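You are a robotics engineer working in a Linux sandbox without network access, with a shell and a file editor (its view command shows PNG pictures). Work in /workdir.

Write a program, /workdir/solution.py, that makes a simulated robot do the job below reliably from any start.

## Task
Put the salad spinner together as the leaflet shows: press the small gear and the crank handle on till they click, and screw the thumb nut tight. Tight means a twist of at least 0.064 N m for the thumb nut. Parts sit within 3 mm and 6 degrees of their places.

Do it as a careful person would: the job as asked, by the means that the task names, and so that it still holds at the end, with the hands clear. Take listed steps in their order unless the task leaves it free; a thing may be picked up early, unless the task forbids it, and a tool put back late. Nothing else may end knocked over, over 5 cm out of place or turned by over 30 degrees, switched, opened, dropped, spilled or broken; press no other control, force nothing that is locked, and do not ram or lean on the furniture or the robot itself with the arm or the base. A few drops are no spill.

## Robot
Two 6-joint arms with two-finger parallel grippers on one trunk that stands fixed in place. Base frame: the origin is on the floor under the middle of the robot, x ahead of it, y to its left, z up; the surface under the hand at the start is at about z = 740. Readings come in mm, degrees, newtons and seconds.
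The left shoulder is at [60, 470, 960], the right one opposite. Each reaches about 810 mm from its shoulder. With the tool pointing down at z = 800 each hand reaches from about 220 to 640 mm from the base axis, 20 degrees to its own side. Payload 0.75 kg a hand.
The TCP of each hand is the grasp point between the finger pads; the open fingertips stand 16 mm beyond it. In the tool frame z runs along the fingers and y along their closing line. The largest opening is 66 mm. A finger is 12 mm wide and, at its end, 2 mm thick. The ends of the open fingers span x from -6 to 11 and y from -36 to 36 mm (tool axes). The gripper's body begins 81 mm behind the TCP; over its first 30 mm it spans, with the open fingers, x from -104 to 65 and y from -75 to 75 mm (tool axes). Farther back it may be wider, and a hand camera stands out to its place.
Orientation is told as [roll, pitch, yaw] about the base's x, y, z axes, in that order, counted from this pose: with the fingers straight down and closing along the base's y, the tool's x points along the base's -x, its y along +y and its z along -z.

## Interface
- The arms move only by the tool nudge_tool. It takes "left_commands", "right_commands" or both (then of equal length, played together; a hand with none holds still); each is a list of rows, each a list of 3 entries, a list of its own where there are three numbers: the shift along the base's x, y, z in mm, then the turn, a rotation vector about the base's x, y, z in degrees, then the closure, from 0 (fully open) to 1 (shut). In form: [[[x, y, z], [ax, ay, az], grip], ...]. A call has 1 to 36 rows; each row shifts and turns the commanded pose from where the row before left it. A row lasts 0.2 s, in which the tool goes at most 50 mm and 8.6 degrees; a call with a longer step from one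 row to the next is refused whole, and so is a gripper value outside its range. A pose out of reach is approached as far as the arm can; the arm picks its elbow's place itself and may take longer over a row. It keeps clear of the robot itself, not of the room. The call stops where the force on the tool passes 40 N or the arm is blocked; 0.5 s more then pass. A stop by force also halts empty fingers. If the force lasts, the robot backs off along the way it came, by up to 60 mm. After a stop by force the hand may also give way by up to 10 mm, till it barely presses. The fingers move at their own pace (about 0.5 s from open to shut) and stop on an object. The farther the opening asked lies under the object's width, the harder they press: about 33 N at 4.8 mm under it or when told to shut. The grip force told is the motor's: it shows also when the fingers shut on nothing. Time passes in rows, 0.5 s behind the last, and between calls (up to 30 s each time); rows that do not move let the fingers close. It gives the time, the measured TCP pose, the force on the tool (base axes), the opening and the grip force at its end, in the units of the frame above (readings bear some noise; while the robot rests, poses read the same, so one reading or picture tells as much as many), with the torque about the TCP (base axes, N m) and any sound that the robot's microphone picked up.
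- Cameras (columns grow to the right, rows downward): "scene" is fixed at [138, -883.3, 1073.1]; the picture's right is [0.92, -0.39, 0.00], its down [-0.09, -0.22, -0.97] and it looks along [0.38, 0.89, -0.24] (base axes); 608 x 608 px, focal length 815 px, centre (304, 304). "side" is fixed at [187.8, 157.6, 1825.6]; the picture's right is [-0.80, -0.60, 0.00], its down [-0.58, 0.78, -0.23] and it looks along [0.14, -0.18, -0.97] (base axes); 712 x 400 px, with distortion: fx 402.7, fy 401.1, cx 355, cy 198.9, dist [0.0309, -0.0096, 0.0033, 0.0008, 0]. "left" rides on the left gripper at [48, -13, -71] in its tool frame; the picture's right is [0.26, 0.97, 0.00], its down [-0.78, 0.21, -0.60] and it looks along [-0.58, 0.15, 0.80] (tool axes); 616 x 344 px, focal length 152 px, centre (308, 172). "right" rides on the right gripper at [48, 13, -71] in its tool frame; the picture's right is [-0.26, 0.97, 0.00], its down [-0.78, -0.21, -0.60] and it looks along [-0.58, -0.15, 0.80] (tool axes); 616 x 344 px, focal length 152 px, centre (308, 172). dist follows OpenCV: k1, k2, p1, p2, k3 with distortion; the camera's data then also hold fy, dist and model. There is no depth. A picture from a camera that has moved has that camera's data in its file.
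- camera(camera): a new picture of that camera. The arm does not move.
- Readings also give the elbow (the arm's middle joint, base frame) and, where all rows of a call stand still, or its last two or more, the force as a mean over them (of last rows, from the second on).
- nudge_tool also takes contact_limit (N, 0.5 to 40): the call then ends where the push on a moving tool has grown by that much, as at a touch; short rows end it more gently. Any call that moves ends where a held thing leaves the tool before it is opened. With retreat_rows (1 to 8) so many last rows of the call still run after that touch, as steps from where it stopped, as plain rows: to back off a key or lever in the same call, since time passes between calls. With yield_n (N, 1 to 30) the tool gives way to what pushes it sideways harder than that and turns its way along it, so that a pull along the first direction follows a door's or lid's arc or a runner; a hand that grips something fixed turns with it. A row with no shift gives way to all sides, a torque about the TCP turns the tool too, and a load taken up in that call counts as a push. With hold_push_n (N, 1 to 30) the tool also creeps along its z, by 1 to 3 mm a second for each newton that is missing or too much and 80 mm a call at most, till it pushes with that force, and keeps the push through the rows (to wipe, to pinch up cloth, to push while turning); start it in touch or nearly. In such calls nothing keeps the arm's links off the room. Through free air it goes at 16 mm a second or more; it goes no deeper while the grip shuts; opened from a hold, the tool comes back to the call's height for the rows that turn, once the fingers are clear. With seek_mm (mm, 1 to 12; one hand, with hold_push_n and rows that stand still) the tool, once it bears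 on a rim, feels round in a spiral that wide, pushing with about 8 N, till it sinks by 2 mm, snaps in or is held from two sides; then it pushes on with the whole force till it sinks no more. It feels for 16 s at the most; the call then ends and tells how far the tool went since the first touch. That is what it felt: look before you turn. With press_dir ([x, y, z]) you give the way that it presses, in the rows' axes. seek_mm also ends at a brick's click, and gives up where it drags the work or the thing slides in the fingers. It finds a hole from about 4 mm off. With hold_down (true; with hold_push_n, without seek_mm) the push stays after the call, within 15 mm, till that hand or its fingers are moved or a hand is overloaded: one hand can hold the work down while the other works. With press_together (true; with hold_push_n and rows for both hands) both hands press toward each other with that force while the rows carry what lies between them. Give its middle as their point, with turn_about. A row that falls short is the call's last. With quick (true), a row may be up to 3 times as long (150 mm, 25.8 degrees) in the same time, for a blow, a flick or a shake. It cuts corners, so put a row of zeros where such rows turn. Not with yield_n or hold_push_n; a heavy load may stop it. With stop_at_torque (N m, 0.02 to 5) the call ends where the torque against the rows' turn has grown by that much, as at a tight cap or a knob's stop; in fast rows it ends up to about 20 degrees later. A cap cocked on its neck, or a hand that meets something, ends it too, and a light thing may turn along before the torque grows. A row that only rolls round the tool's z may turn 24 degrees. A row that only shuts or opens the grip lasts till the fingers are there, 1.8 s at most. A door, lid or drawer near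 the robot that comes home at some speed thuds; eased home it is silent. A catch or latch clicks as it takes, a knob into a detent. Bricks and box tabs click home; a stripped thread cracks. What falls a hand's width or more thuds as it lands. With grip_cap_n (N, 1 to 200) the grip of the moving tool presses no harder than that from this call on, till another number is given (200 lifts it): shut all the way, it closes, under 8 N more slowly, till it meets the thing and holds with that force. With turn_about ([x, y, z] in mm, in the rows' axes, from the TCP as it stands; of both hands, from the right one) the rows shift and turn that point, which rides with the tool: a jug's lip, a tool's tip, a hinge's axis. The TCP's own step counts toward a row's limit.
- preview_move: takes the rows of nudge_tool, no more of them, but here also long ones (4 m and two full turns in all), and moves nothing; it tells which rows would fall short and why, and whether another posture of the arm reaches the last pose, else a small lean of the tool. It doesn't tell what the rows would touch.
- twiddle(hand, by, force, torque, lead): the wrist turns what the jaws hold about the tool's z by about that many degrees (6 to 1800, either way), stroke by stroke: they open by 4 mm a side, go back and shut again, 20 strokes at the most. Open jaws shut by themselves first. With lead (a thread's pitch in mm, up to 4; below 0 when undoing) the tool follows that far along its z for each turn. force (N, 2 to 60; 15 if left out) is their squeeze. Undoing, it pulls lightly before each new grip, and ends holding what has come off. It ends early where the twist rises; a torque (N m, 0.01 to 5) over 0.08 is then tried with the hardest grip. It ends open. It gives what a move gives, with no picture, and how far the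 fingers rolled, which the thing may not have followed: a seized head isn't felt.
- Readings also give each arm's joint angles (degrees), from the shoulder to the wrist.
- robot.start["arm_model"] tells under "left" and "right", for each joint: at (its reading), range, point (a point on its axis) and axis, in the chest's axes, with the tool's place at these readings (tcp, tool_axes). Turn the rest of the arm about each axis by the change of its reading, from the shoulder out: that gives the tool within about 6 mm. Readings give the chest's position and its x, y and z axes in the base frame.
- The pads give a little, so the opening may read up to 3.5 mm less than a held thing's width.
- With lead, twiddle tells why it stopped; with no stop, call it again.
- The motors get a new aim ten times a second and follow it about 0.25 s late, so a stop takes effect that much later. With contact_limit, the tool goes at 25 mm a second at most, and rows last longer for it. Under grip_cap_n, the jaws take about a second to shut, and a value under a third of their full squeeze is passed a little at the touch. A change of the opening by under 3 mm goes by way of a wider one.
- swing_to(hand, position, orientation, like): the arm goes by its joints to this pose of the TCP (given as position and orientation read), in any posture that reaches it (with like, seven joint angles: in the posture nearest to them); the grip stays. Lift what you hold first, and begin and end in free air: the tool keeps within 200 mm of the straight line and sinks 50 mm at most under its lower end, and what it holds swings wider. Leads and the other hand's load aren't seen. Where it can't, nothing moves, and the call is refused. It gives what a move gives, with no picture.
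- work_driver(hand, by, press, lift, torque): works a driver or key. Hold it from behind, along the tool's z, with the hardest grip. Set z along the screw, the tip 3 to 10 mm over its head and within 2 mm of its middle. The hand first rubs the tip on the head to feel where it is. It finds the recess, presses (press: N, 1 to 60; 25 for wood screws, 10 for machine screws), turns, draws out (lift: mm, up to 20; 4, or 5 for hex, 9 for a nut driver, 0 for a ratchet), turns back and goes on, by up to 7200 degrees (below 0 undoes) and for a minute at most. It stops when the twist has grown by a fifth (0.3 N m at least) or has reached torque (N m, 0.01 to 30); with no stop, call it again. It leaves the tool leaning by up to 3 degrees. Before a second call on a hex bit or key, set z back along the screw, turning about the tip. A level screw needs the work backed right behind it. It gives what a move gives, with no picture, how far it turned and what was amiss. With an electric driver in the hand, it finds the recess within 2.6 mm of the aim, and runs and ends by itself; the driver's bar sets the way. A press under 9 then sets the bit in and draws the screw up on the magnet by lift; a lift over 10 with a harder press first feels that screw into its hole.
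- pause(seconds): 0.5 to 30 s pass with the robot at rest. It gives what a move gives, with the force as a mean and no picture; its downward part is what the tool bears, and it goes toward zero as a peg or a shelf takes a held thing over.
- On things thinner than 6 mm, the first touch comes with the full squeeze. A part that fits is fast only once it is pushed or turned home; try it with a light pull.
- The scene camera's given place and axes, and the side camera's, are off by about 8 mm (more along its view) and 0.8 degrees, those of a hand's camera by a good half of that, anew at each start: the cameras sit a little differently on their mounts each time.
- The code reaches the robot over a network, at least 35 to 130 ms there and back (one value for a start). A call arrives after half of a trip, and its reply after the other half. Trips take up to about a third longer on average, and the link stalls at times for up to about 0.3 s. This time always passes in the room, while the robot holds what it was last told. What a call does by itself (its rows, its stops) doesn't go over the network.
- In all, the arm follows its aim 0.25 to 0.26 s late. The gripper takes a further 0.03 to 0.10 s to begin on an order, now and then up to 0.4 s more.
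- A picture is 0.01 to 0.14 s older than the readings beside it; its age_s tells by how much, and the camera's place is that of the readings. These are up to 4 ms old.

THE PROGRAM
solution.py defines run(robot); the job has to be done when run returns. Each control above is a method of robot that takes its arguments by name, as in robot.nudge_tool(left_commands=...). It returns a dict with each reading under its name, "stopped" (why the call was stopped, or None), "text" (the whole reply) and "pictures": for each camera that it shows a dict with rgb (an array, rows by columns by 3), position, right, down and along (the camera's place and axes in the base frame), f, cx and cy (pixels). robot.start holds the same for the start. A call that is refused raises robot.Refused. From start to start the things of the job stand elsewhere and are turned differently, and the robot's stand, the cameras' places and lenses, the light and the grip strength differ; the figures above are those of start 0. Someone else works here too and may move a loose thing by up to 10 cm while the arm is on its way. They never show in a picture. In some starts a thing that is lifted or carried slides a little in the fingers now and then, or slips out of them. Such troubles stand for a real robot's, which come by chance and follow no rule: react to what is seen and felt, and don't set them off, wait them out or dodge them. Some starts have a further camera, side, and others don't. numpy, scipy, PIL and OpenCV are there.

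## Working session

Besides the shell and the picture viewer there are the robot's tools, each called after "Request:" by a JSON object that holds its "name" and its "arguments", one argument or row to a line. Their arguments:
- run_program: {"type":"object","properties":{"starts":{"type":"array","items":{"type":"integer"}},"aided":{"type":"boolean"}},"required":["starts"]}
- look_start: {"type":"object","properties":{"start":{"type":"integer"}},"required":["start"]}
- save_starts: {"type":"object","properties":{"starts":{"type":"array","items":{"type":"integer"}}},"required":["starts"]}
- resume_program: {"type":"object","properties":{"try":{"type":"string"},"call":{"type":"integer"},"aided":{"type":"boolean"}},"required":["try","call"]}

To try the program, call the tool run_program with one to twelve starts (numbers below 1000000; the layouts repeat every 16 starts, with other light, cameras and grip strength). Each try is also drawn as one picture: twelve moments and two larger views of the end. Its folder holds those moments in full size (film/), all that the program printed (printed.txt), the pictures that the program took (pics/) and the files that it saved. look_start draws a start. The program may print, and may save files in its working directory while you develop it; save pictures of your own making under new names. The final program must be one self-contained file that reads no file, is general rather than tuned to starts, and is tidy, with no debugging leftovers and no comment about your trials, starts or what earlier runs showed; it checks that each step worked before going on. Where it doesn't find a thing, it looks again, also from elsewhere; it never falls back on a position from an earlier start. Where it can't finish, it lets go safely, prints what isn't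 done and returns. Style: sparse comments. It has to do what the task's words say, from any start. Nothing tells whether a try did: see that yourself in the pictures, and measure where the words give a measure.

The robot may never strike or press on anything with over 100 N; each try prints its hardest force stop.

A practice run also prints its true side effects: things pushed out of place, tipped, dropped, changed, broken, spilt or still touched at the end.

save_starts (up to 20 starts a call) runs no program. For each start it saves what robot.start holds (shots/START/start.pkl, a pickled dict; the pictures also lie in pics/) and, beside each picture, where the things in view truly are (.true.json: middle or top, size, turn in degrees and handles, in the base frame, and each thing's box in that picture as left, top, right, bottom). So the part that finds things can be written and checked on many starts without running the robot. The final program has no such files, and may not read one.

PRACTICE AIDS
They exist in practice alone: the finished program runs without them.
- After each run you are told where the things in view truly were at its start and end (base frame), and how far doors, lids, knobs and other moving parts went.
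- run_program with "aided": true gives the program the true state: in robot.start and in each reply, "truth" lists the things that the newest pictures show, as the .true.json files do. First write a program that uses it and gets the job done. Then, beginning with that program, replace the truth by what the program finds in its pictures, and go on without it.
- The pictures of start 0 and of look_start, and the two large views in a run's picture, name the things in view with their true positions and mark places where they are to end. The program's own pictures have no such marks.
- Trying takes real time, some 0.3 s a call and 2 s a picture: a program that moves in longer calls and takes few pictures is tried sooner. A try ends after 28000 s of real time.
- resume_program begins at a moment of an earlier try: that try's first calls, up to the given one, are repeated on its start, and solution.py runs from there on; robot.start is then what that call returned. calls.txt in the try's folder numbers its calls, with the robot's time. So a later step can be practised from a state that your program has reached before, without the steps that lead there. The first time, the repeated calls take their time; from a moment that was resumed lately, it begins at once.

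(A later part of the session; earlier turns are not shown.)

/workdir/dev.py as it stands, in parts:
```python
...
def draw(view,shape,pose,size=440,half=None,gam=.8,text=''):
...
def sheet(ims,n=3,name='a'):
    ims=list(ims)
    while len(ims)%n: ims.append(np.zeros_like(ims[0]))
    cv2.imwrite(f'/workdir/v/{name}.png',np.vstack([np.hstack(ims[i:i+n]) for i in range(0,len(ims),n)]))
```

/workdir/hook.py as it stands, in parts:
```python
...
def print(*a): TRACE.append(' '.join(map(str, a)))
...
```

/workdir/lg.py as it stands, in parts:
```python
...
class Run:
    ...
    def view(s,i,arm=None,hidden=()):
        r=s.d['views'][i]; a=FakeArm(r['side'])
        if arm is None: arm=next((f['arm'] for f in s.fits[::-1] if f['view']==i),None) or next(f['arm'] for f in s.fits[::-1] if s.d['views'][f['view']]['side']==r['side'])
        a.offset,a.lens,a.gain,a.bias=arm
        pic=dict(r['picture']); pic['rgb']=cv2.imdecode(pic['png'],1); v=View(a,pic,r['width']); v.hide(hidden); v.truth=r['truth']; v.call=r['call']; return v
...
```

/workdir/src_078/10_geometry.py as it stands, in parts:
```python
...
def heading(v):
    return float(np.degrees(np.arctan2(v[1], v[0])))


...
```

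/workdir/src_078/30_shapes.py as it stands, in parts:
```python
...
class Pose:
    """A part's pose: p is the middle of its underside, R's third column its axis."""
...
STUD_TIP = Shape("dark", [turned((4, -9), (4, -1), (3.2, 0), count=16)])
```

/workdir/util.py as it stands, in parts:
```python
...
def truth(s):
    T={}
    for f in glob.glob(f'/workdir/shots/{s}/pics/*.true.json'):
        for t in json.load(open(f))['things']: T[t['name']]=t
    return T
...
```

```bash
cd /workdir && cut -c1-210 runs/079_start247/trace.txt | sed -n 1,130p
```

```text
 22 survey: bowl(5.2,-6.1,1.7) basket(4.5,-1.3,-0.4) disc(6.3,-4.7,-0.2) lid(1.2,-7.7,0.9) wheel(1.4,-5.4,-1.7) gear(1.0,-1.3,2.3) nut(2.4,-3.4,-2.6) handle(1.9,-8.7,-1.6) front 307 
    l[0.2,0.1,-0.1,0.6,-1.4,-2.5] lens 0.4,1.9,-1.8 0.1,-0.1,-0.1 r[-0.5,0.4,-0.7,-0.9,1.5,2.9] lens 10.9,2.0,-4.7 0.2,-0.2,0.1
== 0 at call 22 clock 28.5 pics 10 cpu 8 wall 21
 26 inspect: bowl (522.0,127.6,742.5 y0 t0.2 s1.00/242) T(519,132 z740 y-84 t0)
 26 choose_spot: 360.0,108.0,740.0
 37 pick: gear (323.0,228.8,740.1 y28 t0.0 s0.88/72) l lean0 q6 -2 str360 w31.0 held 1.4,-0.0,16.8 T(321,230 z765 y-152 t0)
 37 free_place: 376.0,340.0,744.0
 48 push: 0.0 (378.3,339.6,743.2 y49 t0.3) T(374,342 z744 y-131 t0) F4
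 53 inspect: bowl (522.3,127.2,742.8 y0 t0.4 s1.00/242) T(519,132 z740 y-84 t0)
 64 lower: BLOCKED 1.5,-1.1,3.0
 68 inspect: bowl (359.0,104.9,742.1 y0 t0.2 s0.99/240) T(357,108 z740 y-86 t0)
== 1 at call 68 clock 92.1 pics 16 cpu 9 wall 49
 70 inspect: bowl (359.2,104.9,742.5 y0 t0.4 s1.00/244) T(357,108 z740 y-86 t0)
 80 pick: basket (432.8,490.1,744.4 y-0 t0.4 s0.95/144) l lean0 q6 -3 str377 w24.1 held 2.5,-0.0,29.3 T(429,494 z768 y-93 t0)
 83 measure: gap 103.3 off -0.4,2.4 held 2.3,0.2,30.0 s0.31 w24.1 (358.8,107.5,854.9 y-54 t0.2) T(357,110 z854 y-147 t1) F-1
 84 bowl_change: 0.000
 89 measure: gap 24.4 off -0.3,-0.6 held 2.3,0.2,30.0 s0.29 w24.1 (358.8,104.5,775.7 y-54 t0.3) T(357,107 z776 y-147 t0) F1
 91 dip: (359.9,104.3,765.6 y-54 t0.3) T(358,107 z765 y-147 t1) F0
 97 push: 0.0 (359.2,105.1,748.3 y-54 t0.1) T(357,108 z748 y-148 t0) F-1
 98 measure: gap -3.3 off 0.1,0.0 held 2.3,0.2,30.0 s0.31 w24.1 (359.2,105.2,748.2 y-54 t0.1) T(357,108 z748 y-148 t0) F-1
 101 push: 4 (359.8,104.6,748.2 y-54 t0.3) T(358,108 z748 y-147 t0) F1
 106 seated: True (358.6,105.1,749.6 y0 t0.2 s0.92/196) rel -0.6,0.1,-1.9 T(357,108 z749 y-147 t0)
== 2 at call 106 clock 126.2 pics 24 cpu 10 wall 69
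 108 inspect: basket (359.4,104.8,750.1 y0 t0.4 s0.92/194) T(357,108 z749 y-147 t0)
 118 pick: disc (579.1,375.5,743.0 y0 t0.6 s1.00/181) l lean0 q6 37 str533 w11.0 held 2.2,-0.0,26.8 T(576,379 z768 y-93 t0)
 121 measure: gap 52.9 off -1.1,-0.2 held 1.7,0.2,25.5 s0.75 w11.0 (357.8,104.7,861.1 y-0 t1.3) T(356,108 z860 y-94 t1) F-1
 122 bowl_change: 0.000
 126 measure: gap 13.4 off -0.3,1.3 held 2.6,0.2,26.1 s0.99 w11.0 (358.7,106.2,821.8 y-0 t1.2) T(356,109 z821 y-94 t1) F1
 132 dip: (359.0,105.2,810.9 y-0 t1.1) T(357,108 z810 y-94 t1) F2
 135 push: 0.0 (359.3,104.0,806.5 y-0 t0.2) T(357,106 z806 y-93 t0) F-1
 136 measure: gap -1.8 off 0.2,-0.8 held 2.8,0.2,26.1 s0.99 w11.0 (359.2,104.1,806.5 y-0 t0.2) T(357,106 z806 y-93 t0) F-1
 139 push: 4 (359.9,103.3,806.3 y-0 t0.1) T(358,105 z806 y-93 t0) F2
 144 seated: True (359.4,103.7,806.5 y0 t0.1 s1.00/208) rel 0.4,-1.3,-1.6 T(358,106 z807 y-93 t0)
== 3 at call 144 clock 159.8 pics 32 cpu 11 wall 88
 148 inspect: disc (361.3,103.0,806.2 y-0 t0.2 s0.99/222) T(358,106 z807 y-93 t0)
 159 pick: lid (554.0,-104.6,741.2 y-84 t0.4 s0.89/159) r lean26 q6 -80 str576 w29.1 held 11.8,0.0,27.6 T(555,-97 z767 y-92 t0)
 162 measure: gap 60.0 off -3.0,-1.5 held 9.7,0.0,26.8 s0.70 w29.1 (358.4,101.6,879.5 y-117 t2.6) T(355,107 z873 y-125 t3) F-1
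 163 bowl_change: 0.000
 167 measure: gap 38.3 off -1.3,0.8 held 9.7,0.0,26.8 s0.74 w29.1 (360.1,103.9,857.5 y-118 t0.1) T(357,108 z856 y-125 t0) F-2
 169 dip: (361.9,102.0,846.8 y-118 t1.1) T(359,106 z844 y-125 t1) F-1
 173 push: 0.0 (362.9,103.9,828.9 y-118 t0.8) T(359,107 z828 y-125 t0) F-2
 174 measure: gap 9.8 off 1.5,0.8 held 9.7,0.0,26.8 s0.75 w29.1 (362.9,103.9,828.9 y-118 t0.7) T(359,107 z828 y-125 t0) F-2
 180 push: 4 (361.7,105.6,819.6 y-118 t0.6) T(358,109 z820 y-125 t0) F-1
 181 measure: gap 0.5 off 0.3,2.4 held 9.8,-0.0,26.7 s0.73 w29.1 (361.7,105.5,819.7 y-118 t0.4) T(358,109 z820 y-125 t0) F-1
 186 seated: True (361.1,103.7,819.7 y-142 t0.2 s0.93/201) rel -0.2,0.7,0.5 T(358,109 z820 y-125 t0)
== 4 at call 186 clock 199.5 pics 41 cpu 11 wall 111
== 5 at call 186 clock 199.5 pics 41 cpu 11 wall 111
 190 inspect: lid (360.3,104.8,819.1 y-142 t0.9 s0.91/230) T(358,109 z820 y-125 t0)
 199 pick: gear (377.8,339.5,743.4 y19 t0.0 s0.88/78) l lean0 q6 -2 str347 w30.6 held 2.3,0.0,16.6 T(374,342 z770 y-129 t1)
 203 measure: gap 36.4 off 0.7,0.4 held 2.1,0.3,16.0 s0.78 w30.6 (360.3,106.4,876.4 y-9 t2.3) T(358,110 z877 y-158 t1) F3 on (360.0,106.0,818.9 y-142 t0.8 s0.97/153)
 206 measure: gap 17.3 off 0.5,-0.1 held 1.9,0.4,16.7 s0.83 w30.6 (360.0,105.7,857.7 y-9 t2.7) T(357,109 z858 y-159 t3) F2 on (359.6,106.0,818.8 y-142 t0.5 s1.00/126)
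 209 dip: (359.4,106.1,846.9 y-9 t3.2) T(357,109 z847 y-159 t3) F2
   [210] heard: snap
 212 push: 0.0 (360.9,104.4,839.8 y-10 t0.2) T(358,108 z841 y-159 t0) F-2
 217 seated: True (359.2,105.4,839.8 y21 t0.0 s0.78/56) rel -0.2,-0.5,-0.0 T(358,108 z841 y-159 t0)
== 6 at call 217 clock 232.8 pics 46 cpu 12 wall 129
 221 inspect: lid (361.0,105.9,820.1 y-140 t0.4 s0.85/179) T(358,109 z820 y-125 t0)
 231 pick: wheel (391.1,-211.2,744.0 y83 t0.2 s0.79/219) r lean16 q6 143 str462 w21.0 held 7.6,-0.0,26.3 T(391,-199 z768 y83 t0)
 234 measure: gap 47.5 off -1.8,-1.8 held 7.5,-0.1,26.7 s0.80 w21.0 (321.0,71.8,889.0 y-138 t2.8) T(312,69 z886 y-136 t3) F-2 on (360.5,105.4,820.1 y-140 t0.2 s1.00/176)
 237 measure: gap 40.8 off -0.1,-0.2 held 7.5,-0.1,26.7 s0.80 w21.0 (322.9,73.3,882.4 y-137 t0.3) T(313,70 z881 y-136 t1) F-1 on (360.7,105.2,820.2 y-140 t0.3 s1.00/183)
 240 dip: (323.3,75.5,875.1 y-137 t0.5) T(314,71 z874 y-136 t0) F7
 242 push: 0.0 (323.8,75.8,875.2 y-137 t0.9) T(314,72 z873 y-136 t1) F1
 243 measure: gap 33.8 off -0.3,1.7 held 7.6,-0.2,26.5 s0.79 w21.0 (323.8,75.6,875.3 y-137 t0.7) T(314,72 z873 y-136 t1) F1 on (361.8,105.7,820.4 y-140 t0.1 s1.00/189)
 246 measure: gap 40.4 off 0.7,0.7 held 7.6,-0.2,26.6 s0.80 w21.0 (324.3,73.9,881.5 y-137 t0.4) T(315,70 z881 y-136 t0) F-0 on (361.3,104.9,820.4 y-140 t0.2 s0.99/187)
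 247 dip: (323.9,72.7,875.0 y-137 t0.5) T(314,69 z874 y-136 t0) F7
 249 push: 0.0 (324.4,73.2,875.3 y-137 t0.2) T(315,69 z874 y-136 t0) F2
 250 measure: gap 34.1 off 0.8,-0.7 held 7.4,-0.2,26.1 s0.77 w21.0 (324.5,73.2,875.8 y-137 t2.1) T(315,69 z874 y-136 t0) F2 on (361.3,105.8,820.4 y-140 t0.3 s0.98/184)
 253 measure: gap 35.8 off -0.6,-1.4 held 7.6,-0.2,26.2 s0.76 w21.0 (322.8,71.5,876.8 y-137 t0.7) T(314,68 z874 y-136 t2) F-2 on (361.0,104.8,819.6 y-140 t0.3 s0.99/178)
 254 dip: (322.8,71.7,875.4 y-137 t0.9) T(314,69 z873 y-136 t2) F2
 256 push: 0.0 (324.2,73.9,875.5 y-137 t0.5) T(315,70 z873 y-136 t1) F1
 257 measure: gap 34.2 off 0.4,0.6 held 7.6,-0.2,26.2 s0.74 w21.0 (324.2,73.9,875.5 y-137 t0.4) T(315,70 z873 y-136 t1) F1 on (361.4,105.1,820.3 y-140 t0.3 s0.99/185)
 260 measure: gap 42.4 off -0.0,0.8 held 7.6,-0.2,26.3 s0.72 w21.0 (323.5,74.1,883.1 y-137 t0.6) T(315,71 z880 y-136 t2) F1 on (361.2,104.9,819.1 y-140 t0.3 s1.00/184)
 262 dip: (324.5,74.7,875.4 y-138 t0.6) T(315,71 z873 y-136 t2) F4
 264 push: 0.0 (324.8,75.0,875.5 y-137 t0.3) T(315,71 z873 y-136 t1) F1
 265 measure: gap 34.1 off 1.5,1.5 held 7.6,-0.2,26.3 s0.73 w21.0 (324.8,75.0,875.5 y-138 t0.1) T(315,71 z873 y-136 t1) F1 on (361.0,105.2,820.2 y-140 t0.2 s1.00/187)
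 268 measure: gap 38.9 off -2.0,0.7 held 7.7,-0.2,26.4 s0.78 w21.0 (321.1,74.2,880.4 y-137 t1.0) T(312,71 z878 y-136 t1) F-1 on (360.8,105.2,820.4 y-140 t0.3 s0.98/179)
 270 dip: (321.9,74.4,875.1 y-137 t1.0) T(313,71 z873 y-136 t1) F8
 272 push: 0.0 (322.7,75.2,876.3 y-137 t0.6) T(313,71 z875 y-136 t0) F1
 273 measure: gap 35.0 off -1.4,1.0 held 7.7,-0.2,26.5 s0.81 w21.0 (322.7,75.2,876.2 y-137 t0.2) T(313,72 z874 y-136 t0) F1 on (361.9,106.2,819.2 y-140 t0.3 s1.00/185)
 277 measure: gap 36.2 off 1.2,-0.3 held 7.6,-0.2,26.6 s0.82 w21.0 (324.3,73.4,877.4 y-137 t0.5) T(315,70 z876 y-136 t0) F1 on (360.8,105.4,819.9 y-140 t0.3 s0.98/184)
 278 dip: (324.4,73.4,875.1 y-137 t0.5) T(315,70 z874 y-136 t0) F6
 280 push: 0.0 (325.1,75.2,875.2 y-137 t0.8) T(315,71 z873 y-136 t1) F1
 281 measure: gap 33.8 off 1.3,1.5 held 7.7,-0.2,26.6 s0.80 w21.0 (325.1,75.1,875.2 y-137 t0.7) T(315,71 z873 y-136 t1) F1 on (361.5,105.5,820.3 y-140 t0.2 s0.98/190)
 285 measure: gap 42.1 off 0.7,2.9 held 7.7,-0.2,26.6 s0.81 w21.0 (325.1,76.4,883.5 y-137 t0.3) T(316,72 z881 y-136 t1) F1 on (361.9,105.1,819.6 y-140 t0.5 s0.99/181)
 287 dip: (324.0,76.4,875.1 y-138 t0.7) T(314,73 z873 y-136 t1) F3
 289 push: 0.0 (324.5,77.5,875.0 y-138 t0.4) T(315,73 z874 y-136 t1) F-1
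 290 measure: gap 33.7 off 0.7,3.4 held 8.0,-0.3,26.2 s0.81 w21.0 (324.2,77.1,875.2 y-138 t0.6) T(315,73 z874 y-136 t1) F-1 on (361.1,105.4,820.0 y-140 t0.3 s1.00/193)
 293 measure: gap 38.7 off 0.9,2.4 held 8.0,-0.3,26.3 s0.80 w20.8 (325.1,75.7,880.1 y-137 t0.6) T(316,72 z879 y-136 t0) F-0 on (362.0,105.2,820.2 y-140 t0.2 s0.98/189)
 295 dip: (327.1,72.5,875.4 y-137 t0.8) T(317,69 z874 y-136 t1) F2
 297 push: 0.0 (328.0,74.3,875.1 y-137 t0.6) T(318,70 z874 y-136 t0) F2
 298 measure: gap 33.9 off 4.0,0.3 held 8.2,-0.3,26.0 s0.75 w20.9 (327.8,74.2,875.4 y-137 t1.6) T(318,70 z874 y-136 t0) F2 on (361.4,105.6,820.1 y-140 t0.3 s0.98/193)
 302 measure: gap 41.9 off -2.9,1.1 held 8.1,-0.3,26.1 s0.76 w20.9 (321.6,74.8,883.3 y-138 t0.5) T(313,71 z881 y-136 t1) F-1 on (362.1,105.6,820.3 y-140 t0.3 s0.98/179)
 308 dip: (322.4,75.5,875.4 y-138 t1.0) T(313,72 z873 y-137 t2) F7
 310 push: 0.0 (322.7,76.2,875.5 y-137 t0.9) T(313,72 z874 y-136 t1) F0
 311 measure: gap 33.9 off -1.3,2.2 held 8.2,-0.3,26.2 s0.78 w20.9 (322.7,76.2,875.4 y-137 t0.5) T(313,72 z874 y-136 t1) F0 on (361.5,105.8,820.3 y-140 t0.4 s0.99/191)
 314 measure: gap 43.2 off -0.1,-0.4 held 7.9,-0.3,25.9 s0.71 w20.9 (325.2,72.7,884.2 y-137 t2.3) T(316,68 z882 y-136 t1) F-0 on (362.7,104.7,819.6 y-140 t0.6 s1.00/178)
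 316 dip: (327.4,69.8,875.3 y-137 t2.1) T(318,66 z874 y-136 t0) F7
 318 push: 0.0 (327.3,70.0,875.7 y-137 t0.7) T(318,66 z873 y-136 t2) F6
 319 measure: gap 33.7 off 3.3,-4.0 held 8.1,-0.3,26.2 s0.77 w20.9 (327.3,69.9,875.3 y-137 t1.4) T(318,66 z873 y-136 t2) F6 on (361.5,105.6,820.1 y-140 t0.4 s1.00/188)
Trouble: the wheel does not go on.
 321 free_place: 392.0,-216.0,744.0
 331 push: 0.0 (393.5,-214.0,745.0 y-88 t0.7) T(392,-220 z744 y-87 t0) F-2
 336 inspect: lid (361.8,105.4,820.3 y-142 t0.3 s0.84/175) T(358,109 z820 y-125 t0)
 346 pick: wheel (393.0,-213.8,744.1 y-88 t0.3 s0.75/185) r lean16 q6 -81 str391 w21.0 held 7.1,-0.0,26.7 T(391,-221 z768 y-88 t1)
 349 measure: gap 48.7 off -1.4,-1.1 held 6.3,0.1,26.9 s0.72 w21.0 (321.8,74.4,890.5 y-140 t2.0) T(312,72 z887 y-139 t2) F-2 on (361.8,106.0,820.6 y-142 t0.4 s0.99/163)
 354 measure: gap 39.2 off 1.0,0.8 held 6.5,0.1,27.3 s0.78 w21.0 (322.1,75.6,879.5 y-140 t1.8) T(312,73 z877 y-138 t2) F0 on (359.8,105.1,818.8 y-142 t0.4 s1.00/182)
 355 dip: (321.4,75.4,874.9 y-140 t2.1) T(312,72 z872 y-138 t2) F10
 357 push: 0.0 (321.4,75.4,875.3 y-140 t0.4) T(311,72 z874 y-139 t1) F-2
 358 measure: gap 33.9 off -1.5,0.1 held 6.5,-0.1,27.1 s0.81 w21.0 (321.5,75.2,875.5 y-140 t0.8) T(311,72 z874 y-139 t1) F-2 on (361.8,105.7,821.3 y-142 t0.2 s0.99/181)
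 361 measure: gap 39.8 off 0.1,0.1 held 6.5,-0.1,27.1 s0.80 w21.0 (323.4,74.6,881.3 y-140 t0.4) T(314,71 z880 y-139 t0) F-1 on (362.0,105.0,820.2 y-142 t0.3 s1.00/185)
 362 dip: (322.8,73.3,874.8 y-140 t0.7) T(313,70 z873 y-138 t1) F6
 364 push: 0.0 (323.8,76.2,874.9 y-140 t0.4) T(314,72 z874 y-139 t0) F4
 365 measure: gap 33.7 off 1.1,0.7 held 6.6,-0.3,26.9 s0.79 w21.0 (323.8,76.0,875.0 y-140 t0.4) T(314,72 z874 y-139 t0) F4 on (361.5,105.7,820.4 y-142 t0.3 s1.00/187)
 368 measure: gap 39.4 off -1.5,-0.3 held 6.6,-0.3,26.9 s0.78 w21.0 (321.2,74.6,880.7 y-140 t0.3) T(311,71 z879 y-138 t0) F-1 on (361.4,105.4,820.3 y-142 t0.2 s0.99/180)
 371 dip: (321.8,72.8,875.1 y-140 t0.6) T(312,69 z874 y-139 t1) F5
 373 push: 0.0 (322.7,74.3,875.2 y-140 t0.4) T(313,71 z873 y-138 t1) F3
 374 measure: gap 33.8 off -0.1,-1.2 held 6.7,-0.3,26.9 s0.79 w21.0 (322.7,74.3,875.2 y-140 t0.3) T(313,71 z873 y-138 t1) F3 on (361.6,106.0,820.1 y-142 t0.3 s0.98/181)
 377 measure: gap 39.5 off -0.9,0.4 held 6.6,-0.3,26.9 s0.78 w21.0 (322.1,75.7,880.6 y-140 t0.2) T(313,72 z879 y-138 t1) F-1 on (361.7,105.7,819.8 y-142 t0.3 s1.00/185)
 381 dip: (323.7,77.6,875.1 y-140 t0.3) T(314,74 z874 y-139 t1) F3
 383 push: 0.0 (325.2,80.0,875.5 y-140 t0.8) T(315,76 z874 y-138 t0) F-1
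 384 measure: gap 34.2 off 2.5,4.9 held 7.0,-0.4,26.8 s0.79 w21.2 (325.0,79.7,875.5 y-140 t0.3) T(315,76 z874 y-138 t0) F-1 on (361.2,105.2,820.1 y-142 t0.3 s1.00/194)
 387 measure: gap 42.0 off -0.2,-0.6 held 7.0,-0.4,26.8 s0.81 w21.2 (322.2,74.5,883.5 y-140 t0.4) T(312,71 z882 y-139 t1) F-2 on (360.9,105.4,819.7 y-142 t0.5 s0.99/177)
 389 dip: (319.8,74.9,875.1 y-140 t1.1) T(310,71 z873 y-139 t1) F7
 391 push: 0.0 (321.4,76.9,875.2 y-140 t0.5) T(311,73 z873 y-138 t1) F3
 392 measure: gap 34.2 off -1.5,1.4 held 6.8,-0.4,26.4 s0.75 w21.2 (321.4,77.0,875.6 y-140 t2.8) T(311,73 z873 y-138 t1) F3 on (361.6,106.0,820.1 y-142 t0.3 s0.98/183)
 395 measure: gap 37.2 off 0.0,-0.5 held 6.9,-0.4,26.8 s0.80 w21.2 (323.3,74.5,878.3 y-140 t2.1) T(314,72 z876 y-138 t2) F-2 on (362.0,105.4,820.3 y-142 t0.3 s1.00/183)
 400 dip: (325.7,76.6,874.9 y-140 t1.8) T(316,74 z873 y-138 t2) F4
 402 push: 0.0 (326.3,77.4,875.3 y-139 t0.9) T(316,74 z873 y-138 t1) F1
 403 measure: gap 33.9 off 3.2,1.9 held 7.0,-0.4,26.7 s0.81 w21.2 (326.2,77.4,875.3 y-140 t0.6) T(316,74 z873 y-138 t1) F1 on (361.7,105.9,820.3 y-142 t0.3 s1.00/195)
 406 measure: gap 41.9 off -1.5,3.1 held 7.1,-0.3,26.8 s0.81 w21.2 (320.7,78.8,883.3 y-140 t0.6) T(310,75 z881 y-138 t1) F-1 on (361.0,106.1,820.2 y-142 t0.3 s1.00/180)
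```

```bash
cd /workdir && cat src/35_find.py src/30_shapes.py
```

```text
# ---------------------------------------------------------------- finding parts

# radius and height of the round face that shows best from above
FACES = {"bowl": (74, 4), "basket": (78, 62), "disc": (79, 8), "lid": (91, 9),
         "wheel": (35, 6), "gear": (14, 8), "nut": (13.5, 10), "handle": (12, 20)}
# how the wheel lies on its back and the other small parts on their sides
FALLEN = {"wheel": rot([-165.7, 0, 0]) @ spin(-90), "gear": rot([-90, 0, 0]), "nut": rot([-90, 0, 0]),
          "handle": rot([-83, 0, 0])}
WORKTOP = np.array([[225.0, -640.0], [715.0, 640.0]])


def round_mask(radius, size):
    return (np.hypot(*np.ogrid[-size:size + 1, -size:size + 1]) <= radius).astype(np.float32)


def candidates(view, name, base, near=None, within=None):
    """Places on the plane at height base where a round patch has the part's colour and size."""
    radius, level = FACES[name]
    step = 2.0 if radius < 40 else 4.0
    low, high = WORKTOP if near is None else (near[:2] - within, near[:2] + within)
    corner, size = low - radius - 20, ((high - low + 2 * radius + 40) / step).astype(int)
    clear = view.from_above(view.clear(), base + level, corner, size, step)
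    like = view.from_above(view.colour(SHAPES[name].colour), base + level, corner, size, step) * clear
    band = lambda a, b: round_mask(b / step, int(b / step) + 1) - round_mask(a / step, int(b / step) + 1)
    bands = (band(61, 74), band(25, 55)) if name == "bowl" else (band(-1, radius), band(radius + 4, radius + 14))
    (inside, inside_seen), (outside, outside_seen) = (
        [cv2.filter2D(m, -1, k / k.sum(), borderType=cv2.BORDER_CONSTANT) for m in (like, clear)] for k in bands)
    score = inside / (inside_seen + 0.02) - outside / (outside_seen + 0.02)
    score *= np.minimum(inside_seen, outside_seen) > (0.7 if radius < 40 else 0.4)
    found = []
    for _ in range(4):
        i = np.array(np.unravel_index(np.argmax(score), score.shape))
        if score[tuple(i)] < 0.25:
            break
        place = corner + i * step
        if np.all(place > np.maximum(low, WORKTOP[0] - 50)) and np.all(place < np.minimum(high, WORKTOP[1])):
            found.append((np.r_[place, base], float(score[tuple(i)])))
        cv2.circle(score, (int(i[1]), int(i[0])), int(1.5 * radius / step), 0, -1)
    return found


def best_turn(view, pose, colour, inside, beside, angles):
    """The pose turned about its axis so that the inside points show the colour, but not those angles beside them."""
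    outside = np.vstack([inside @ spin(a).T for a in beside])

    def mean(points, R):
        uv = view.pixels(pose.p + points @ R.T)
        seen = view.sample(view.clear(), uv)
        return np.sum(view.sample(view.colour(colour), uv) * seen), np.sum(seen)

    def contrast(R):
        (a, m), (b, n) = mean(inside, R), mean(outside, R)
        return (a / m - b / n) * min(m / len(inside) * 1.5, 1) if min(m, n) > 1 else 0.0

    return Pose(pose.p, max((pose.R @ spin(a) for a in angles), key=contrast))


def with_turn(view, name, pose):
    """Finds how the part is turned, for those where it shows."""
    if name == "wheel":
        crank = [(x, y, 22) for x in range(30, 56, 3) for y in (-4, 0, 4)] + [(PIN, 0, z) for z in range(22, 37)]
        return best_turn(view, pose, "green", np.array(crank), (-30, 30), range(0, 360, 2))
    if name == "gear":
        tips = np.vstack([circle(r, 10, count=12) for r in (13, 14, 15)])
        return best_turn(view, pose, "orange", tips, (15,), range(0, 30, 3))
    if name == "lid":
        section = (0, 0), (2.5, 0), (-2.5, 0), (0, 2.5), (0, -2.5)
        stud = [(STUD + x, y, z) for x, y in section for z in range(24, 54, 3)]
        return best_turn(view, pose, "dark", np.array(stud), (-25, 25), range(0, 360, 2))
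    return pose


def turn_to_stud(view, lid, known):
    """Turns the lid's pose to where the stud's tip shows; if it is hidden, to the known turn."""
    rough = with_turn(view, "lid", lid).R
    turns = [rough] if known is None else [lid.R @ spin(heading(lid.R.T @ known[:, 0])), rough]
    tip = max((fit(STUD_TIP, view, Pose(lid.p + R @ spin(a) @ [STUD, 0, 54]), (4, 2, 1.5), (2, 2, 0.01), 0.01)
               for R in turns for a in range(-6, 7, 3)), key=lambda pose: pose.support * min(pose.count, 12))
    if tip.support > 0.35 and tip.count > 8:
        lid.R = lid.R @ spin(heading(lid.R.T @ (tip.p - lid.p)))
    else:
        stud = lid.p + turned((8, 30), (8, 54), x=STUD, count=8) @ turns[0].T
        lid.R = rough if view.sample(view.clear(), view.pixels(stud)).min() > 0.5 else turns[0]


def lies(pose):
    return tilt_of(pose.R) > 45


def on_its_head(name, pose):
    return name != "wheel" and tilt_of(pose.R) > 135


def lowest(name, R):
    return np.min(np.vstack(SHAPES[name].solids) @ R[2])


def footing(name, pose):
    """The height of what a part stands or lies on."""
    return pose.p[2] + (lowest(name, pose.R) if name in FALLEN else 0)


def fallen_wheel(view, p):
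    """The best fit of the wheel propped up on something or on its back, where a level one would show at p."""
    middle, crank = view.on_plane(view.pixels(p + 6 * UP), p[2] + 22) + 2 * UP, circle(5, -7, x=52, count=12)
    back = best_turn(view, Pose(middle), "green", crank, (-30, 30), range(0, 360, 3)).R
    upright = with_turn(view, "wheel", Pose(p + 3 * UP)).R
    guesses = [(WHEEL_FROM_BELOW, Pose(middle + 4 * toward(a), spin(b - 90) @ back @ FALLEN["wheel"]))
               for a in (0, 120, 240) for b in (-8, -4, 0, 4, 8)]
    guesses += [(SHAPES["wheel"], Pose(p + 6 * UP, rot(12 * toward(a)) @ spin(b) @ upright))
                for a in range(0, 360, 90) for b in (-4, 0, 4)]
    return max((fit(shape, view, guess, (8, 4, 2, 1.5), (30, 30, 4), 10.0, 3.0) for shape, guess in guesses),
               key=lambda pose: pose.support)


def fallen_part(view, name, p):
    """The best fit of the part on its side, or of the handle on its head, where a standing one would show at p."""
    if name == "wheel":
        return fallen_wheel(view, p)
    radius, half, tilt = {"gear": (16.3, 6.5, 3.0), "nut": (13.5, 7, 0.7), "handle": (11.4, 15, 0.7)}[name]
    middle = view.on_plane(view.pixels(p + FACES[name][1] * UP), p[2] + radius)
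    rolls = (-10, 0, 10) if name == "gear" else (0,)
    turns = [spin(a) @ FALLEN[name] @ spin(b) for a in range(0, 360, 30) for b in rolls]
    guesses = [(SHAPES[name], Pose(middle - half * R[:, 2], R)) for R in turns]
    guesses += [(HANDLE_FROM_BELOW, Pose(middle + 18 * UP, DOWN))] * (name == "handle")
    return max((fit(shape, view, guess, (4, 2, 1.5), (30, 30, 2), tilt, 15.0) for shape, guess in guesses),
               key=lambda pose: pose.support)


def shows_bore(view, gear):
    """Whether the gear's upper face has a hole in it, as only its underside has."""
    middle, round_it = (view.sample(view.colour("dark"), view.pixels(gear.p + circle(r, 10))).mean() for r in (2, 8))
    return middle - round_it > 0.5


def detect(view, name, base=TABLE + 2, near=None, within=None, avoid=(), known=None, least=0.5):
    """The best fit of the part in the picture, or None. known is how the part was turned when last seen."""
    best, big = None, FACES[name][0] > 40
    spans, tilt = ((8, 4, 2, 1.5), 3.0) if big else ((4, 2, 1.5), 0.7)
    turn = 3.0 if name in ("wheel", "gear") else 0.01
    for p, score in candidates(view, name, base, near, within):
        if any(norm(flat(p - c)) < r for c, r in avoid):
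            continue
        guesses = [Pose(p) if big else with_turn(view, name, Pose(p))]
        if name == "wheel" and known is not None:
            guesses.append(Pose(p, spin(heading(known[:, 0]))))
        for shift in [np.zeros(3)] + [3 * toward(a) for a in range(0, 360, 90) if near is not None and score > 0.5]:
            pose = max((fit(SHAPES[name], view, Pose(guess.p + shift, guess.R), spans, (30, 30, 3), tilt, turn)
                        for guess in guesses), key=lambda pose: pose.support)
            pose.score = score * pose.support
            if pose.support > least and abs(pose.p[2] - base) < 22 and (best is None or pose.score > best.score):
                best = pose
            if pose.support > (0.88 if big else 0.7):
                break
        doubt, enough, sight = {"wheel": (0.62, 0.55, 600), "handle": (0.85, 0.7, 600)}.get(name, (0.75, 0.7, 300))
        close = near is not None and norm(p - view.eye) < sight
        if name in FALLEN and base < TABLE + 15 and close and score > 0.4 and pose.support < doubt:
            pose = fallen_part(view, name, p)
            pose.score = score * (pose.support - 0.1)
            if pose.support > enough and (best is None or pose.score > best.score):
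                best = pose
    if best and name == "lid":
        turn_to_stud(view, best, known)
    if best and name == "gear" and not lies(best) and shows_bore(view, best):
        best.p, best.R = best.at(0, 10), best.R @ DOWN
    return best


def slide(shape, view, guess, turns, leans):
    """The held part's pose, searched along the ways in which it can slide, tip and turn in the fingers."""
    edges = [e for e in shape.outline(view, guess.p, guess.R, 4.0) if e[3] == shape.colour]
    if not edges:
        return guess
    points, _, normals = (np.vstack([e[i] for e in edges]) for i in range(3))
    pivot, best = view.p + 8 * view.R[:, 2], (-np.inf, guess)
    like, clear, limit = view.colour(shape.colour), view.clear(), np.array(view.rgb.shape[1::-1]) - 1
    at = lambda image, uv: image[tuple(np.moveaxis(np.clip(np.rint(uv), 0, limit).astype(int), 2, 0)[::-1])]
    shifts = np.mgrid[-6:6.1:1.0, 0:1, -9:30.1:1.5].reshape(3, -1).T
    strict = 1.5 * (len(edges) > 1)  # among several rings, one that misses the part shows that they are mixed up
    for tip, lean in product(range(-15, 16, 3), leans):
        swung = rot(view.R @ [lean, tip, 0])
        p = pivot + swung @ (guess.p - pivot) + shifts @ view.R.T
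        for turn in turns:
            R = swung @ guess.R @ spin(turn)
            uv = view.pixels(p[:, None] + points @ R.T)
            seen, inside = at(clear, uv), at(like, uv - 2.5 * normals)
            step = (inside - at(like, uv + 2.5 * normals) - strict * (1 - inside)) * seen
            score = step.sum(1) / (seen.sum(1) + 0.2 * len(points))
            score = score - 0.004 * (abs(tip) + 2 * abs(lean) + np.linalg.norm(shifts, axis=1))
            best = max(best, (score.max(), Pose(p[np.argmax(score)], R)), key=lambda c: c[0])
    return best[1]

# ---------------------------------------------------------------- the parts' shapes

def circle(radius, z, x=0.0, count=48):
    a = np.linspace(0, 2 * np.pi, count, endpoint=False)
    return np.c_[x + radius * np.cos(a), radius * np.sin(a), np.full(count, float(z))]


def turned(*profile, x=0.0, count=48):
    return np.vstack([circle(r, z, x, count) for r, z in profile])


def teeth(count, profile, z0, z1):
    tooth = np.array([(r, s * half, z) for r, half in profile for s in (1, -1) for z in (z0, z1)], float)
    return [tooth @ spin(360 * i / count).T for i in range(count)]


def bar(x0, x1, half, z0, z1):
    return np.array([(x, y, z) for x in (x0, x1) for y in (-half, half) for z in (z0, z1)], float)


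class Shape:
    """Convex solids whose joint outline shows in one colour, and rings that bound a colour or a dark hole."""

    def __init__(self, colour, solids, rings=()):
        self.colour, self.solids, self.rings = colour, solids, rings

    def outline(self, view, p, R, spacing=2.0):
        """Visible edges as (points in the part's frame, pixels, outward normals, colour)."""
        found = []
        hulls = []
        for solid in self.solids:
            uv = view.pixels(p + solid @ R.T)
            order = cv2.convexHull(uv.astype(np.float32), returnPoints=False).ravel()
            hulls.append((solid[order], uv[order]))
        if hulls:
            points, uv, normals = map(np.vstack, zip(*(self.along(view, p, R, *h, spacing) for h in hulls)))
            mask = np.zeros(np.array(view.rgb.shape[:2]) * 2, np.uint8)
            for _, corners in hulls:
                cv2.fillConvexPoly(mask, np.rint(corners * 32).astype(np.int32), 1, shift=4)
            free = view.sample(mask.astype(np.float32), (uv + normals) * 2) < 0.4
            found.append((points[free], uv[free], normals[free], self.colour))
        for ring, colour, side in self.rings:
            points, uv, normals = self.along(view, p, R, ring, view.pixels(p + ring @ R.T), spacing / 2)
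            found.append((points, uv, normals * side, colour))
        visible = []
        for points, uv, normals, colour in found:
            keep = np.minimum(view.sample(view.clear(), uv), view.sample(view.clear(), uv + normals)) > 0.9
            visible.append((points[keep], uv[keep], normals[keep], colour))
        return [edge for edge in visible if len(edge[0])]

    @staticmethod
    def along(view, p, R, corners, uv, spacing):
        step = np.roll(uv, -1, 0) - uv
        length = np.maximum(np.linalg.norm(step, axis=1), 1e-6)
        ends = np.cumsum(length)
        count = int(np.clip(ends[-1] / spacing, 8, 260))
        at = (np.arange(count) + 0.5) * ends[-1] / count
        i = np.searchsorted(ends, at)
        points = corners[i] + (np.roll(corners, -1, 0) - corners)[i] * (1 - (ends[i] - at) / length[i])[:, None]
        sense = np.sign(np.sum(uv[:, 0] * step[:, 1] - uv[:, 1] * step[:, 0]))
        return points, view.pixels(p + points @ R.T), sense * np.c_[step[i, 1], -step[i, 0]] / length[i, None]


class Pose:
    """A part's pose: p is the middle of its underside, R's third column its axis."""

    def __init__(self, p, R=np.eye(3), support=0.0, count=0, info=None):
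        self.p, self.R, self.support, self.count, self.info = np.array(p, float), R, support, count, info

    def at(self, x=0.0, z=0.0):
        return self.p + self.R @ [x, 0, z]


def fit(shape, view, guess, spans=(6, 3, 2, 1.5), shift=(30, 30, 30), tilt=5.0, turn=0.01, axes=np.eye(3)):
    """Fits the shape's edges to the picture. shift, tilt and turn say how well the guess is known on those axes."""
    sigma = np.r_[shift, np.ones(2) * tilt, turn]
    pose = lambda v: (guess.p + axes @ v[:3], rot(axes @ v[3:]) @ guess.R)
    x, H, seen = np.zeros(6), None, []

    def misses(v):
        p, R = pose(v)
        return np.concatenate([np.sum((view.pixels(p + points @ R.T) - edges) * normals, 1) * sure
                               for points, normals, edges, sure in seen])

    for span in spans:
        seen = [(points, normals, *view.edges(uv, normals, colour, span))
                for points, uv, normals, colour in shape.outline(view, *pose(x))]
        if not seen:
            return Pose(guess.p, guess.R)
        x, H = solve(misses, x, max(0.35, span / 5), lambda v: v / sigma, steps=3)
    sure = np.concatenate([edge[-1] for edge in seen])
    hits = (np.abs(misses(x)) < 0.9 * sure) & (sure > 0.25)
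    return Pose(*pose(x), float(hits.mean()), int(hits.sum()), H)


STUD, PIN = 49.5, 48.0
SHAPES = {
    "bowl": Shape("ring", [], [(circle(74, 4), "ring", 1)]),
    "basket": Shape("green", [turned((62, 0), (78, 60), (78, 64))]),
    "disc": Shape("orange", [turned((79, 7.5), (79, 10.5))]),
    "lid": Shape("white", [turned((91, 6), (91, 9))], [(circle(6, 21), "dark", 1)]),
    "gear": Shape("orange", [turned((11.5, 0), (11.5, 10), (10.5, 13.5), count=24)]
                  + teeth(12, [(11, 2.0), (16.3, 0.7)], 0, 10)),
    "wheel": Shape("green", [turned((33, 0), (33, 8)), turned((11, 8), (11, 22), count=24),
                             bar(0, PIN + 3, 5.7, 16, 22), turned((9.2, 21), (9.2, 22), x=PIN, count=24),
                             turned((4, 22), (4, 37), x=PIN, count=16)]
                   + teeth(30, [(32.5, 2.0), (37.5, 0.7)], 0, 8), [(circle(5.3, 22), "dark", 1)]),
    "nut": Shape("red", [turned((9, 0), (13.5, 3), (13.5, 14), count=32)]),
    "handle": Shape("white", [turned((9.5, 0), (9.5, 20), count=32),
                              turned((9.5, 16), (12, 20), (12, 26), (9, 30), count=32)]),
}
HELD = {**SHAPES, "basket": Shape("green", SHAPES["basket"].solids, [
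    (circle(74.4, 56), "green", -1), (circle(69.3, 36.5), "green", 1), (circle(67.5, 30), "green", -1)])}
WHEEL_FROM_BELOW = Shape("green", SHAPES["wheel"].solids, [(circle(5.3, 0), "dark", 1)])
HANDLE_FROM_BELOW = Shape("white", SHAPES["handle"].solids, [(circle(4.3, 0), "dark", 1)])
STUD_TIP = Shape("dark", [turned((4, -9), (4, -1), (3.2, 0), count=16)])
```

```bash
cd /workdir && cat src/20_vision.py; cat dev.py
```

```text
# ---------------------------------------------------------------- pictures

def mount(side):
    """Nominal place and axes (rows: right, down, along) of a hand's camera in its tool frame."""
    s = -SIDE[side]
    along = unit([-0.5767, -0.1526 * s, 0.8025])
    right = unit([-0.256 * s, 0.9667, 0])
    right = unit(right - along * (along @ right))
    return np.array([48.05, 12.8 * s, -70.8]), np.array([right, np.cross(along, right), along])


def finger_edges(width):
    """Points and tangents on the outline of both fingers, in the tool frame."""
    points, tangents = [], []
    for s in (1, -1):
        for a, b, t in (((8.65, 2.0, 15.65), (15.55, 16.6, -18), np.linspace(0.08, 1, 24)),
                        ((-1.04, 0.14, 15.65), (8.65, 0.14, 15.65), np.linspace(0.2, 0.8, 6)),
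                        ((-25.2, 6.8, -52), (-1.04, 0.11, 15.65), np.linspace(0, 0.95, 36))):
            a, b = (np.array([x, s * (width / 2 + y), z]) for x, y, z in (a, b))
            points.append(a + (b - a) * t[:, None])
            tangents.append(np.tile(unit(b - a) * s, (len(t), 1)))
    return np.vstack(points), np.vstack(tangents)


FINGER_SLICES = [(15.65, -1.0, 8.7, 0.0, 2.0), (-18, -13.0, 15.6, 0.0, 16.6), (-35, -19.0, 24.0, 2.0, 26.0),
                 (-52, -25.2, 31.0, 5.0, 33.0), (-62, -27.0, 28.0, 5.0, 33.0)]


def finger_solids(width):
    for s in (1, -1):
        boxes = [[(x, s * (width / 2 + y), z) for x in (x0, x1) for y in (y0, y1)]
                 for z, x0, x1, y0, y1 in FINGER_SLICES]
        for a, b in zip(boxes, boxes[1:]):
            yield np.array(a + b)


class View:
    """One picture of a hand's camera, with the pose that the arm read for its tool."""

    def __init__(self, arm, picture, width):
        self.arm, self.width = arm, width
        self.rgb = np.asarray(picture["rgb"], np.float32)
        self.f, self.centre = picture["f"], np.array([picture["cx"], picture["cy"]]) - 0.5
        place, axes = mount(arm.side)
        u, _, v = np.linalg.svd(np.array([picture["right"], picture["down"], picture["along"]]).T @ axes)
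        self.read = np.asarray(picture["position"], float) - u @ v @ place - arm.bias, u @ v
        self.hidden, self.maps = [], {}
        self.place()

    def place(self):
        self.p, self.R = self.arm.forward(inverse(self.arm.side, *self.read))
        place, axes = self.arm.lens
        self.eye, self.axes = self.p + self.R @ place, axes @ self.R.T
        return self

    def hide(self, solids):
        self.hidden = list(solids)
        self.maps.pop("clear", None)

    def pixels(self, points):
        c = (np.asarray(points) - self.eye) @ self.axes.T
        return self.f * c[..., :2] / np.maximum(c[..., 2:], 4.0) + self.centre

    def on_plane(self, uv, z):
        uv = (np.asarray(uv, float) - self.centre) / self.f
        d = np.concatenate([uv, np.ones(uv.shape[:-1] + (1,))], -1) @ self.axes
        return self.eye + d * (z - self.eye[2]) / np.minimum(d[..., 2:], -1e-3)

    def clear(self):
        """1 where neither the fingers nor what they hold hide the room."""
        if "clear" not in self.maps:
            mask = np.ones(self.rgb.shape[:2], np.uint8)
            for solid in [self.p + s @ self.R.T for s in finger_solids(self.width)] + self.hidden:
                uv = self.pixels(solid).astype(np.float32)
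                cv2.fillConvexPoly(mask, np.rint(cv2.convexHull(uv)).astype(np.int32), 0)
            mask[0] = mask[-50:] = mask[:, [0, -1]] = 0
            self.maps["clear"] = cv2.erode(mask, np.ones((3, 3), np.uint8)).astype(np.float32)
        return self.maps["clear"]

    def colour(self, name):
        """How much each pixel looks like that colour, 0 to 1."""
        if name not in self.maps:
            r, g, b = np.moveaxis(gaussian_filter(self.rgb, (0.5, 0.5, 0)) * self.arm.gain + 5, 2, 0)
            rg, gb = np.log(r / g), np.log(g / b)
            self.maps[name] = {
                "green": lambda: ramp(-rg, 0.02, 0.22) * ramp(gb, 0.1, 0.26),
                "ring": lambda: ramp(-rg, -0.08, 0.1) * ramp(gb, 0.03, 0.1),
                "orange": lambda: ramp(rg, 0.28, 0.46) * ramp(gb / np.maximum(rg, 0.3), 0.45, 0.75),
                "red": lambda: ramp(rg - 1.3 * gb, 0.0, 0.35) * ramp(rg, 0.15, 0.4),
                "white": lambda: ramp(-np.hypot(rg - 0.03, gb - 0.07), -0.27, -0.12) * ramp(g, 70, 125),
                "wood": lambda: ramp(-np.hypot(rg - 0.22, (gb - 0.36) * 0.7), -0.17, -0.11) * ramp(g, 55, 75),
                "dark": lambda: -np.log(r + g + b + 60) * 1.5,
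            }[name]().astype(np.float32)
        return self.maps[name]

    def sample(self, image, uv):
        return map_coordinates(image, [uv[..., 1], uv[..., 0]], order=1, mode="nearest")

    def edges(self, uv, normals, colour, span):
        """Where the colour ends along each outward normal, and how sure that is."""
        s = np.arange(-span - 3, span + 3.01, 0.25)
        line = uv[:, None] + s[None, :, None] * normals[:, None]
        slopes = [gaussian_filter1d(self.sample(layer, line), 2.6, axis=1, order=1) * 4
                  for layer in np.moveaxis(self.rgb, 2, 0)]
        strength = np.sqrt(sum(g ** 2 for g in slopes))
        like = gaussian_filter1d(self.sample(self.colour(colour), line), 2, axis=1)
        gate = np.clip(np.roll(like, 7, 1) - np.roll(like, -7, 1), 0, 1)
        peak = (strength >= np.roll(strength, 1, 1)) & (strength > np.roll(strength, -1, 1))
        score = np.sqrt(np.minimum(strength, 60)) * gate * peak * (1 - 0.35 * (s / (span + 1)) ** 2)
        i, k = np.arange(len(uv)), np.argmax(score[:, 12:-12], 1) + 12
        a, b, c = strength[i, k - 1], strength[i, k], strength[i, k + 1]
        offset = s[k] + 0.25 * np.clip(0.5 * (a - c) / np.minimum(a - 2 * b + c, -1e-6), -1, 1)
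        return uv + offset[:, None] * normals, ramp(score[i, k], 0.25, 1.8)

    def from_above(self, image, z, corner, size, step):
        """The image laid flat on the plane at height z; rows run along x, columns along y."""
        x, y = np.meshgrid(*(corner[i] + step * np.arange(size[i]) for i in (0, 1)), indexing="ij")
        uv = self.pixels(np.dstack([x, y, np.full(x.shape, z)])).astype(np.float32)
        return cv2.remap(image, uv[..., 0], uv[..., 1], cv2.INTER_LINEAR)


def calibrate_lens(side, views):
    """The camera's true place on the gripper, from the outline of the open fingers against all that lay behind them."""
    place, axes = mount(side)
    view = copy(views[0])
    view.rgb = np.max([v.rgb for v in views], 0)
    light = view.rgb.sum(2)
    finger = ramp(-light / np.percentile(light, 70), -0.85, -0.42)
    view.maps = {"finger": finger}
    points, tangents = finger_edges(np.mean([v.width for v in views]))

    def pixels(points, x):
        c = (points - place - x[..., None, :3]) @ (rot(x[3:]) if x.ndim == 1 else np.eye(3)) @ axes.T
        return view.f * c[..., :2] / c[..., 2:] + view.centre

    def normals(x):
        t = pixels(points + 0.1 * tangents, x) - pixels(points, x)
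        return np.c_[t[:, 1], -t[:, 0]] / np.linalg.norm(t, axis=1)[:, None]

    def refine(x):
        for span in (4, 3, 2):
            n = normals(x)
            edges, sure = view.edges(pixels(points, x), n, "finger", span)
            x, _ = solve(lambda v: np.sum((pixels(points, v) - edges) * n, 1) * sure, x, span / 7,
                         lambda v: v * np.repeat([0.07, 1.2], 3))
        return x

    def contrast(x):
        uv, n = pixels(points, x), 1.5 * normals(x)
        return np.sum(view.sample(finger, uv - n) - view.sample(finger, uv + n)) - 2 * x[3:] @ x[3:]

    grid = np.mgrid[-16:16.1:1, -13:13.1:1, -19.5:19.6:1.5].reshape(3, -1).T
    uv = np.clip(np.rint(pixels(points, grid)).astype(int), 0, np.array(light.shape[::-1]) - 1)
    slope = sum(gaussian_filter(finger, 2, order=order)[uv[..., 1], uv[..., 0]] @ normals(np.zeros(6))[:, i]
                for i, order in enumerate([(0, 1), (1, 0)]))
    starts = []
    for _ in range(8):
        starts.append(grid[np.argmin(slope)])
        slope[np.linalg.norm(grid - starts[-1], axis=1) < 3] = 0
    x = max((refine(np.r_[start, 0, 0, 0]) for start in starts), key=contrast)
    return place + x[:3], axes @ rot(x[3:]).T


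def white_balance(view):
    """Channel gains that give the table top its usual colour."""
    top = view.from_above(view.rgb * view.clear()[..., None], TABLE, (260, -550), (100, 275), 4.0).reshape(-1, 3) + 5
    ratios = np.log(top[:, :2] / top[:, 1:])
    usual = middle = np.array([0.22, 0.35])
    for radius in (0.17, 0.1, 0.07):
        wood = (np.linalg.norm(ratios - middle, axis=1) < radius) & (top[:, 1] > 60)
        if wood.sum() < 200:
            return np.ones(3)
        middle = np.median(ratios[wood], 0)
    return np.exp([usual[0] - middle[0], 0, middle[1] - usual[1]]) * 130 / np.median(top[wood, 1])
import glob,pickle,json,sys,time
exec(''.join(open(f).read() for f in sorted(glob.glob('/workdir/src/[123]*.py'))))
from util import load,truth,crop
np.set_printoptions(precision=2,suppress=True,linewidth=200)
class FakeArm:
    def __init__(s,side): s.side=side; s.lens=mount(side); s.gain=np.ones(3); s.bias=np.zeros(3); s.offset=np.zeros(6)
    def forward(s,q): return forward(s.side,q+s.offset)
def start_view(s,h):
    st=load(s); a=FakeArm(h); v=View(a,st['pictures'][h],st[h+'_gripper_width'])
    a.lens=calibrate_lens(h,[v]); v.place(); v.maps={}; a.gain=white_balance(v); v.maps={}
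    return v
def views_of(run,start):
    L=pickle.load(open(f'/workdir/runs/{run}/log.pkl','rb')); st=load(start); last=st
    arms={h:FakeArm(h) for h in SIDE}; V={}
    for h in SIDE: V[h]=View(arms[h],st['pictures'][h],st[h+'_gripper_width'])
    for i,(n,k,r) in enumerate(L):
        if 'left_position' in r: last=r
        if n=='camera' and k['camera'] in SIDE:
            h=k['camera']; V[i]=View(arms[h],r['pictures'][h],last[h+'_gripper_width']); V[i].reading=last
    for h in SIDE:
        o=[v for v in V.values() if v.arm.side==h and v.width>60][:4]
        arms[h].lens=calibrate_lens(h,o); V[h].place(); V[h].maps={}; arms[h].gain=white_balance(V[h])
    for v in V.values(): v.place(); v.maps={}
    return V,arms
def draw(view,shape,pose,size=440,half=None,gam=.8,text=''):
    E=shape.outline(view,pose.p,pose.R,1.5)
    U=np.vstack([e[1] for e in E]) if E else view.pixels(pose.p)[None]
    c=(U.min(0)+U.max(0))/2; half=half or max(np.ptp(U,axis=0).max()*.58,15); k=size/2/half
    o=cv2.warpAffine(np.ascontiguousarray(view.rgb[...,::-1]),np.array([[k,0,size/2-k*c[0]],[0,k,size/2-k*c[1]]]),(size,size),flags=cv2.INTER_CUBIC)
    o=(255*(np.clip(o,0,255)/255)**gam).astype(np.uint8)
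    for u in U: cv2.circle(o,tuple(np.rint(((u-c)*k+size/2)*16).astype(int)),12,(255,0,255),-1,cv2.LINE_AA,4)
    if text: cv2.putText(o,text,(3,13),0,.42,(0,255,255),1,cv2.LINE_AA)
    return o
def sheet(ims,n=3,name='a'):
    ims=list(ims)
    while len(ims)%n: ims.append(np.zeros_like(ims[0]))
    cv2.imwrite(f'/workdir/v/{name}.png',np.vstack([np.hstack(ims[i:i+n]) for i in range(0,len(ims),n)]))
```

```bash
cd /workdir && cat > t100.py <<'E'
from lg import *
r=Run('079_start247')
vs=sorted({f['view'] for f in r.fits if f['name']=='stud' and r.d['views'][f['view']]['call']>180})
ims=[]
for i in vs[:6]:
    F=[f for f in r.fits if f['view']==i and f['name']=='stud']
    L=[f for f in r.fits if f['view']==i and f['name']=='lid'][-1]
    v=r.view(i,L['arm']); lp=L['result'][0]
    print(i,v.arm.side,v.call,'true',v.truth['lid']['yaw'],[(round(heading(f['guess'][0]-lp)),round(heading(f['result'][0]-lp)),round(f['result'][2],2),f['result'][3]) for f in F])
    b=max(F,key=lambda f:f['result'][2]*min(f['result'][3],12))
    ims.append(draw(v,STUD_TIP,Pose(*b['result'][:2]),420,half=70,text=f'v{i}'))
sheet(ims,3)
E
python3 t100.py
```

```text
40 right 186 true -125.0 [(-124, -124, 0.19, 5), (-121, -121, 0.19, 5), (-118, -117, 0.08, 2), (-115, -113, 0.27, 7), (-112, -112, 0.27, 7), (-148, -148, 0.0, 0), (-145, -145, 0.0, 0), (-142, -140, 0.31, 8), (-139, -140, 0.31, 8), (-136, -135, 0.04, 1)]
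41 left 190 true -125.0 [(-148, -148, 0.0, 0), (-145, -145, 0.0, 0), (-142, -142, 0.0, 0), (-140, -140, 0.0, 0), (-137, -137, 0.0, 0), (-156, -156, 0.0, 0), (-153, -154, 0.0, 0), (-150, -149, 0.6, 3), (-147, -147, 0.0, 0), (-144, -144, 0.0, 0)]
46 right 221 true -125.0 [(-148, -148, 0.0, 0), (-145, -145, 0.0, 0), (-142, -141, 0.21, 6), (-139, -140, 0.17, 5), (-136, -136, 0.07, 2), (-146, -146, 0.0, 0), (-143, -141, 0.21, 6), (-140, -140, 0.25, 7), (-137, -137, 0.07, 2), (-134, -133, 0.21, 6)]
70 right 336 true -125.0 [(-146, -146, 0.0, 0), (-143, -143, 0.0, 0), (-140, -140, 0.32, 9), (-137, -139, 0.32, 9), (-134, -133, 0.14, 4), (-148, -148, 0.0, 0), (-145, -145, 0.0, 0), (-142, -140, 0.21, 6), (-139, -139, 0.32, 9), (-136, -136, 0.07, 2)]
94 right 465 true -125.0 [(-148, -148, 0.0, 0), (-145, -145, 0.0, 0), (-142, -141, 0.21, 6), (-139, -140, 0.25, 7), (-136, -135, 0.07, 2), (-148, -148, 0.0, 0), (-145, -145, 0.0, 0), (-142, -141, 0.21, 6), (-139, -140, 0.25, 7), (-136, -135, 0.07, 2)]
120 right 605 true -125.0 [(-148, -148, 0.0, 0), (-145, -145, 0.0, 0), (-142, -140, 0.21, 6), (-139, -139, 0.25, 7), (-136, -136, 0.07, 2), (-146, -146, 0.0, 0), (-143, -140, 0.14, 4), (-140, -139, 0.29, 8), (-137, -139, 0.21, 6), (-134, -133, 0.14, 4)]
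```

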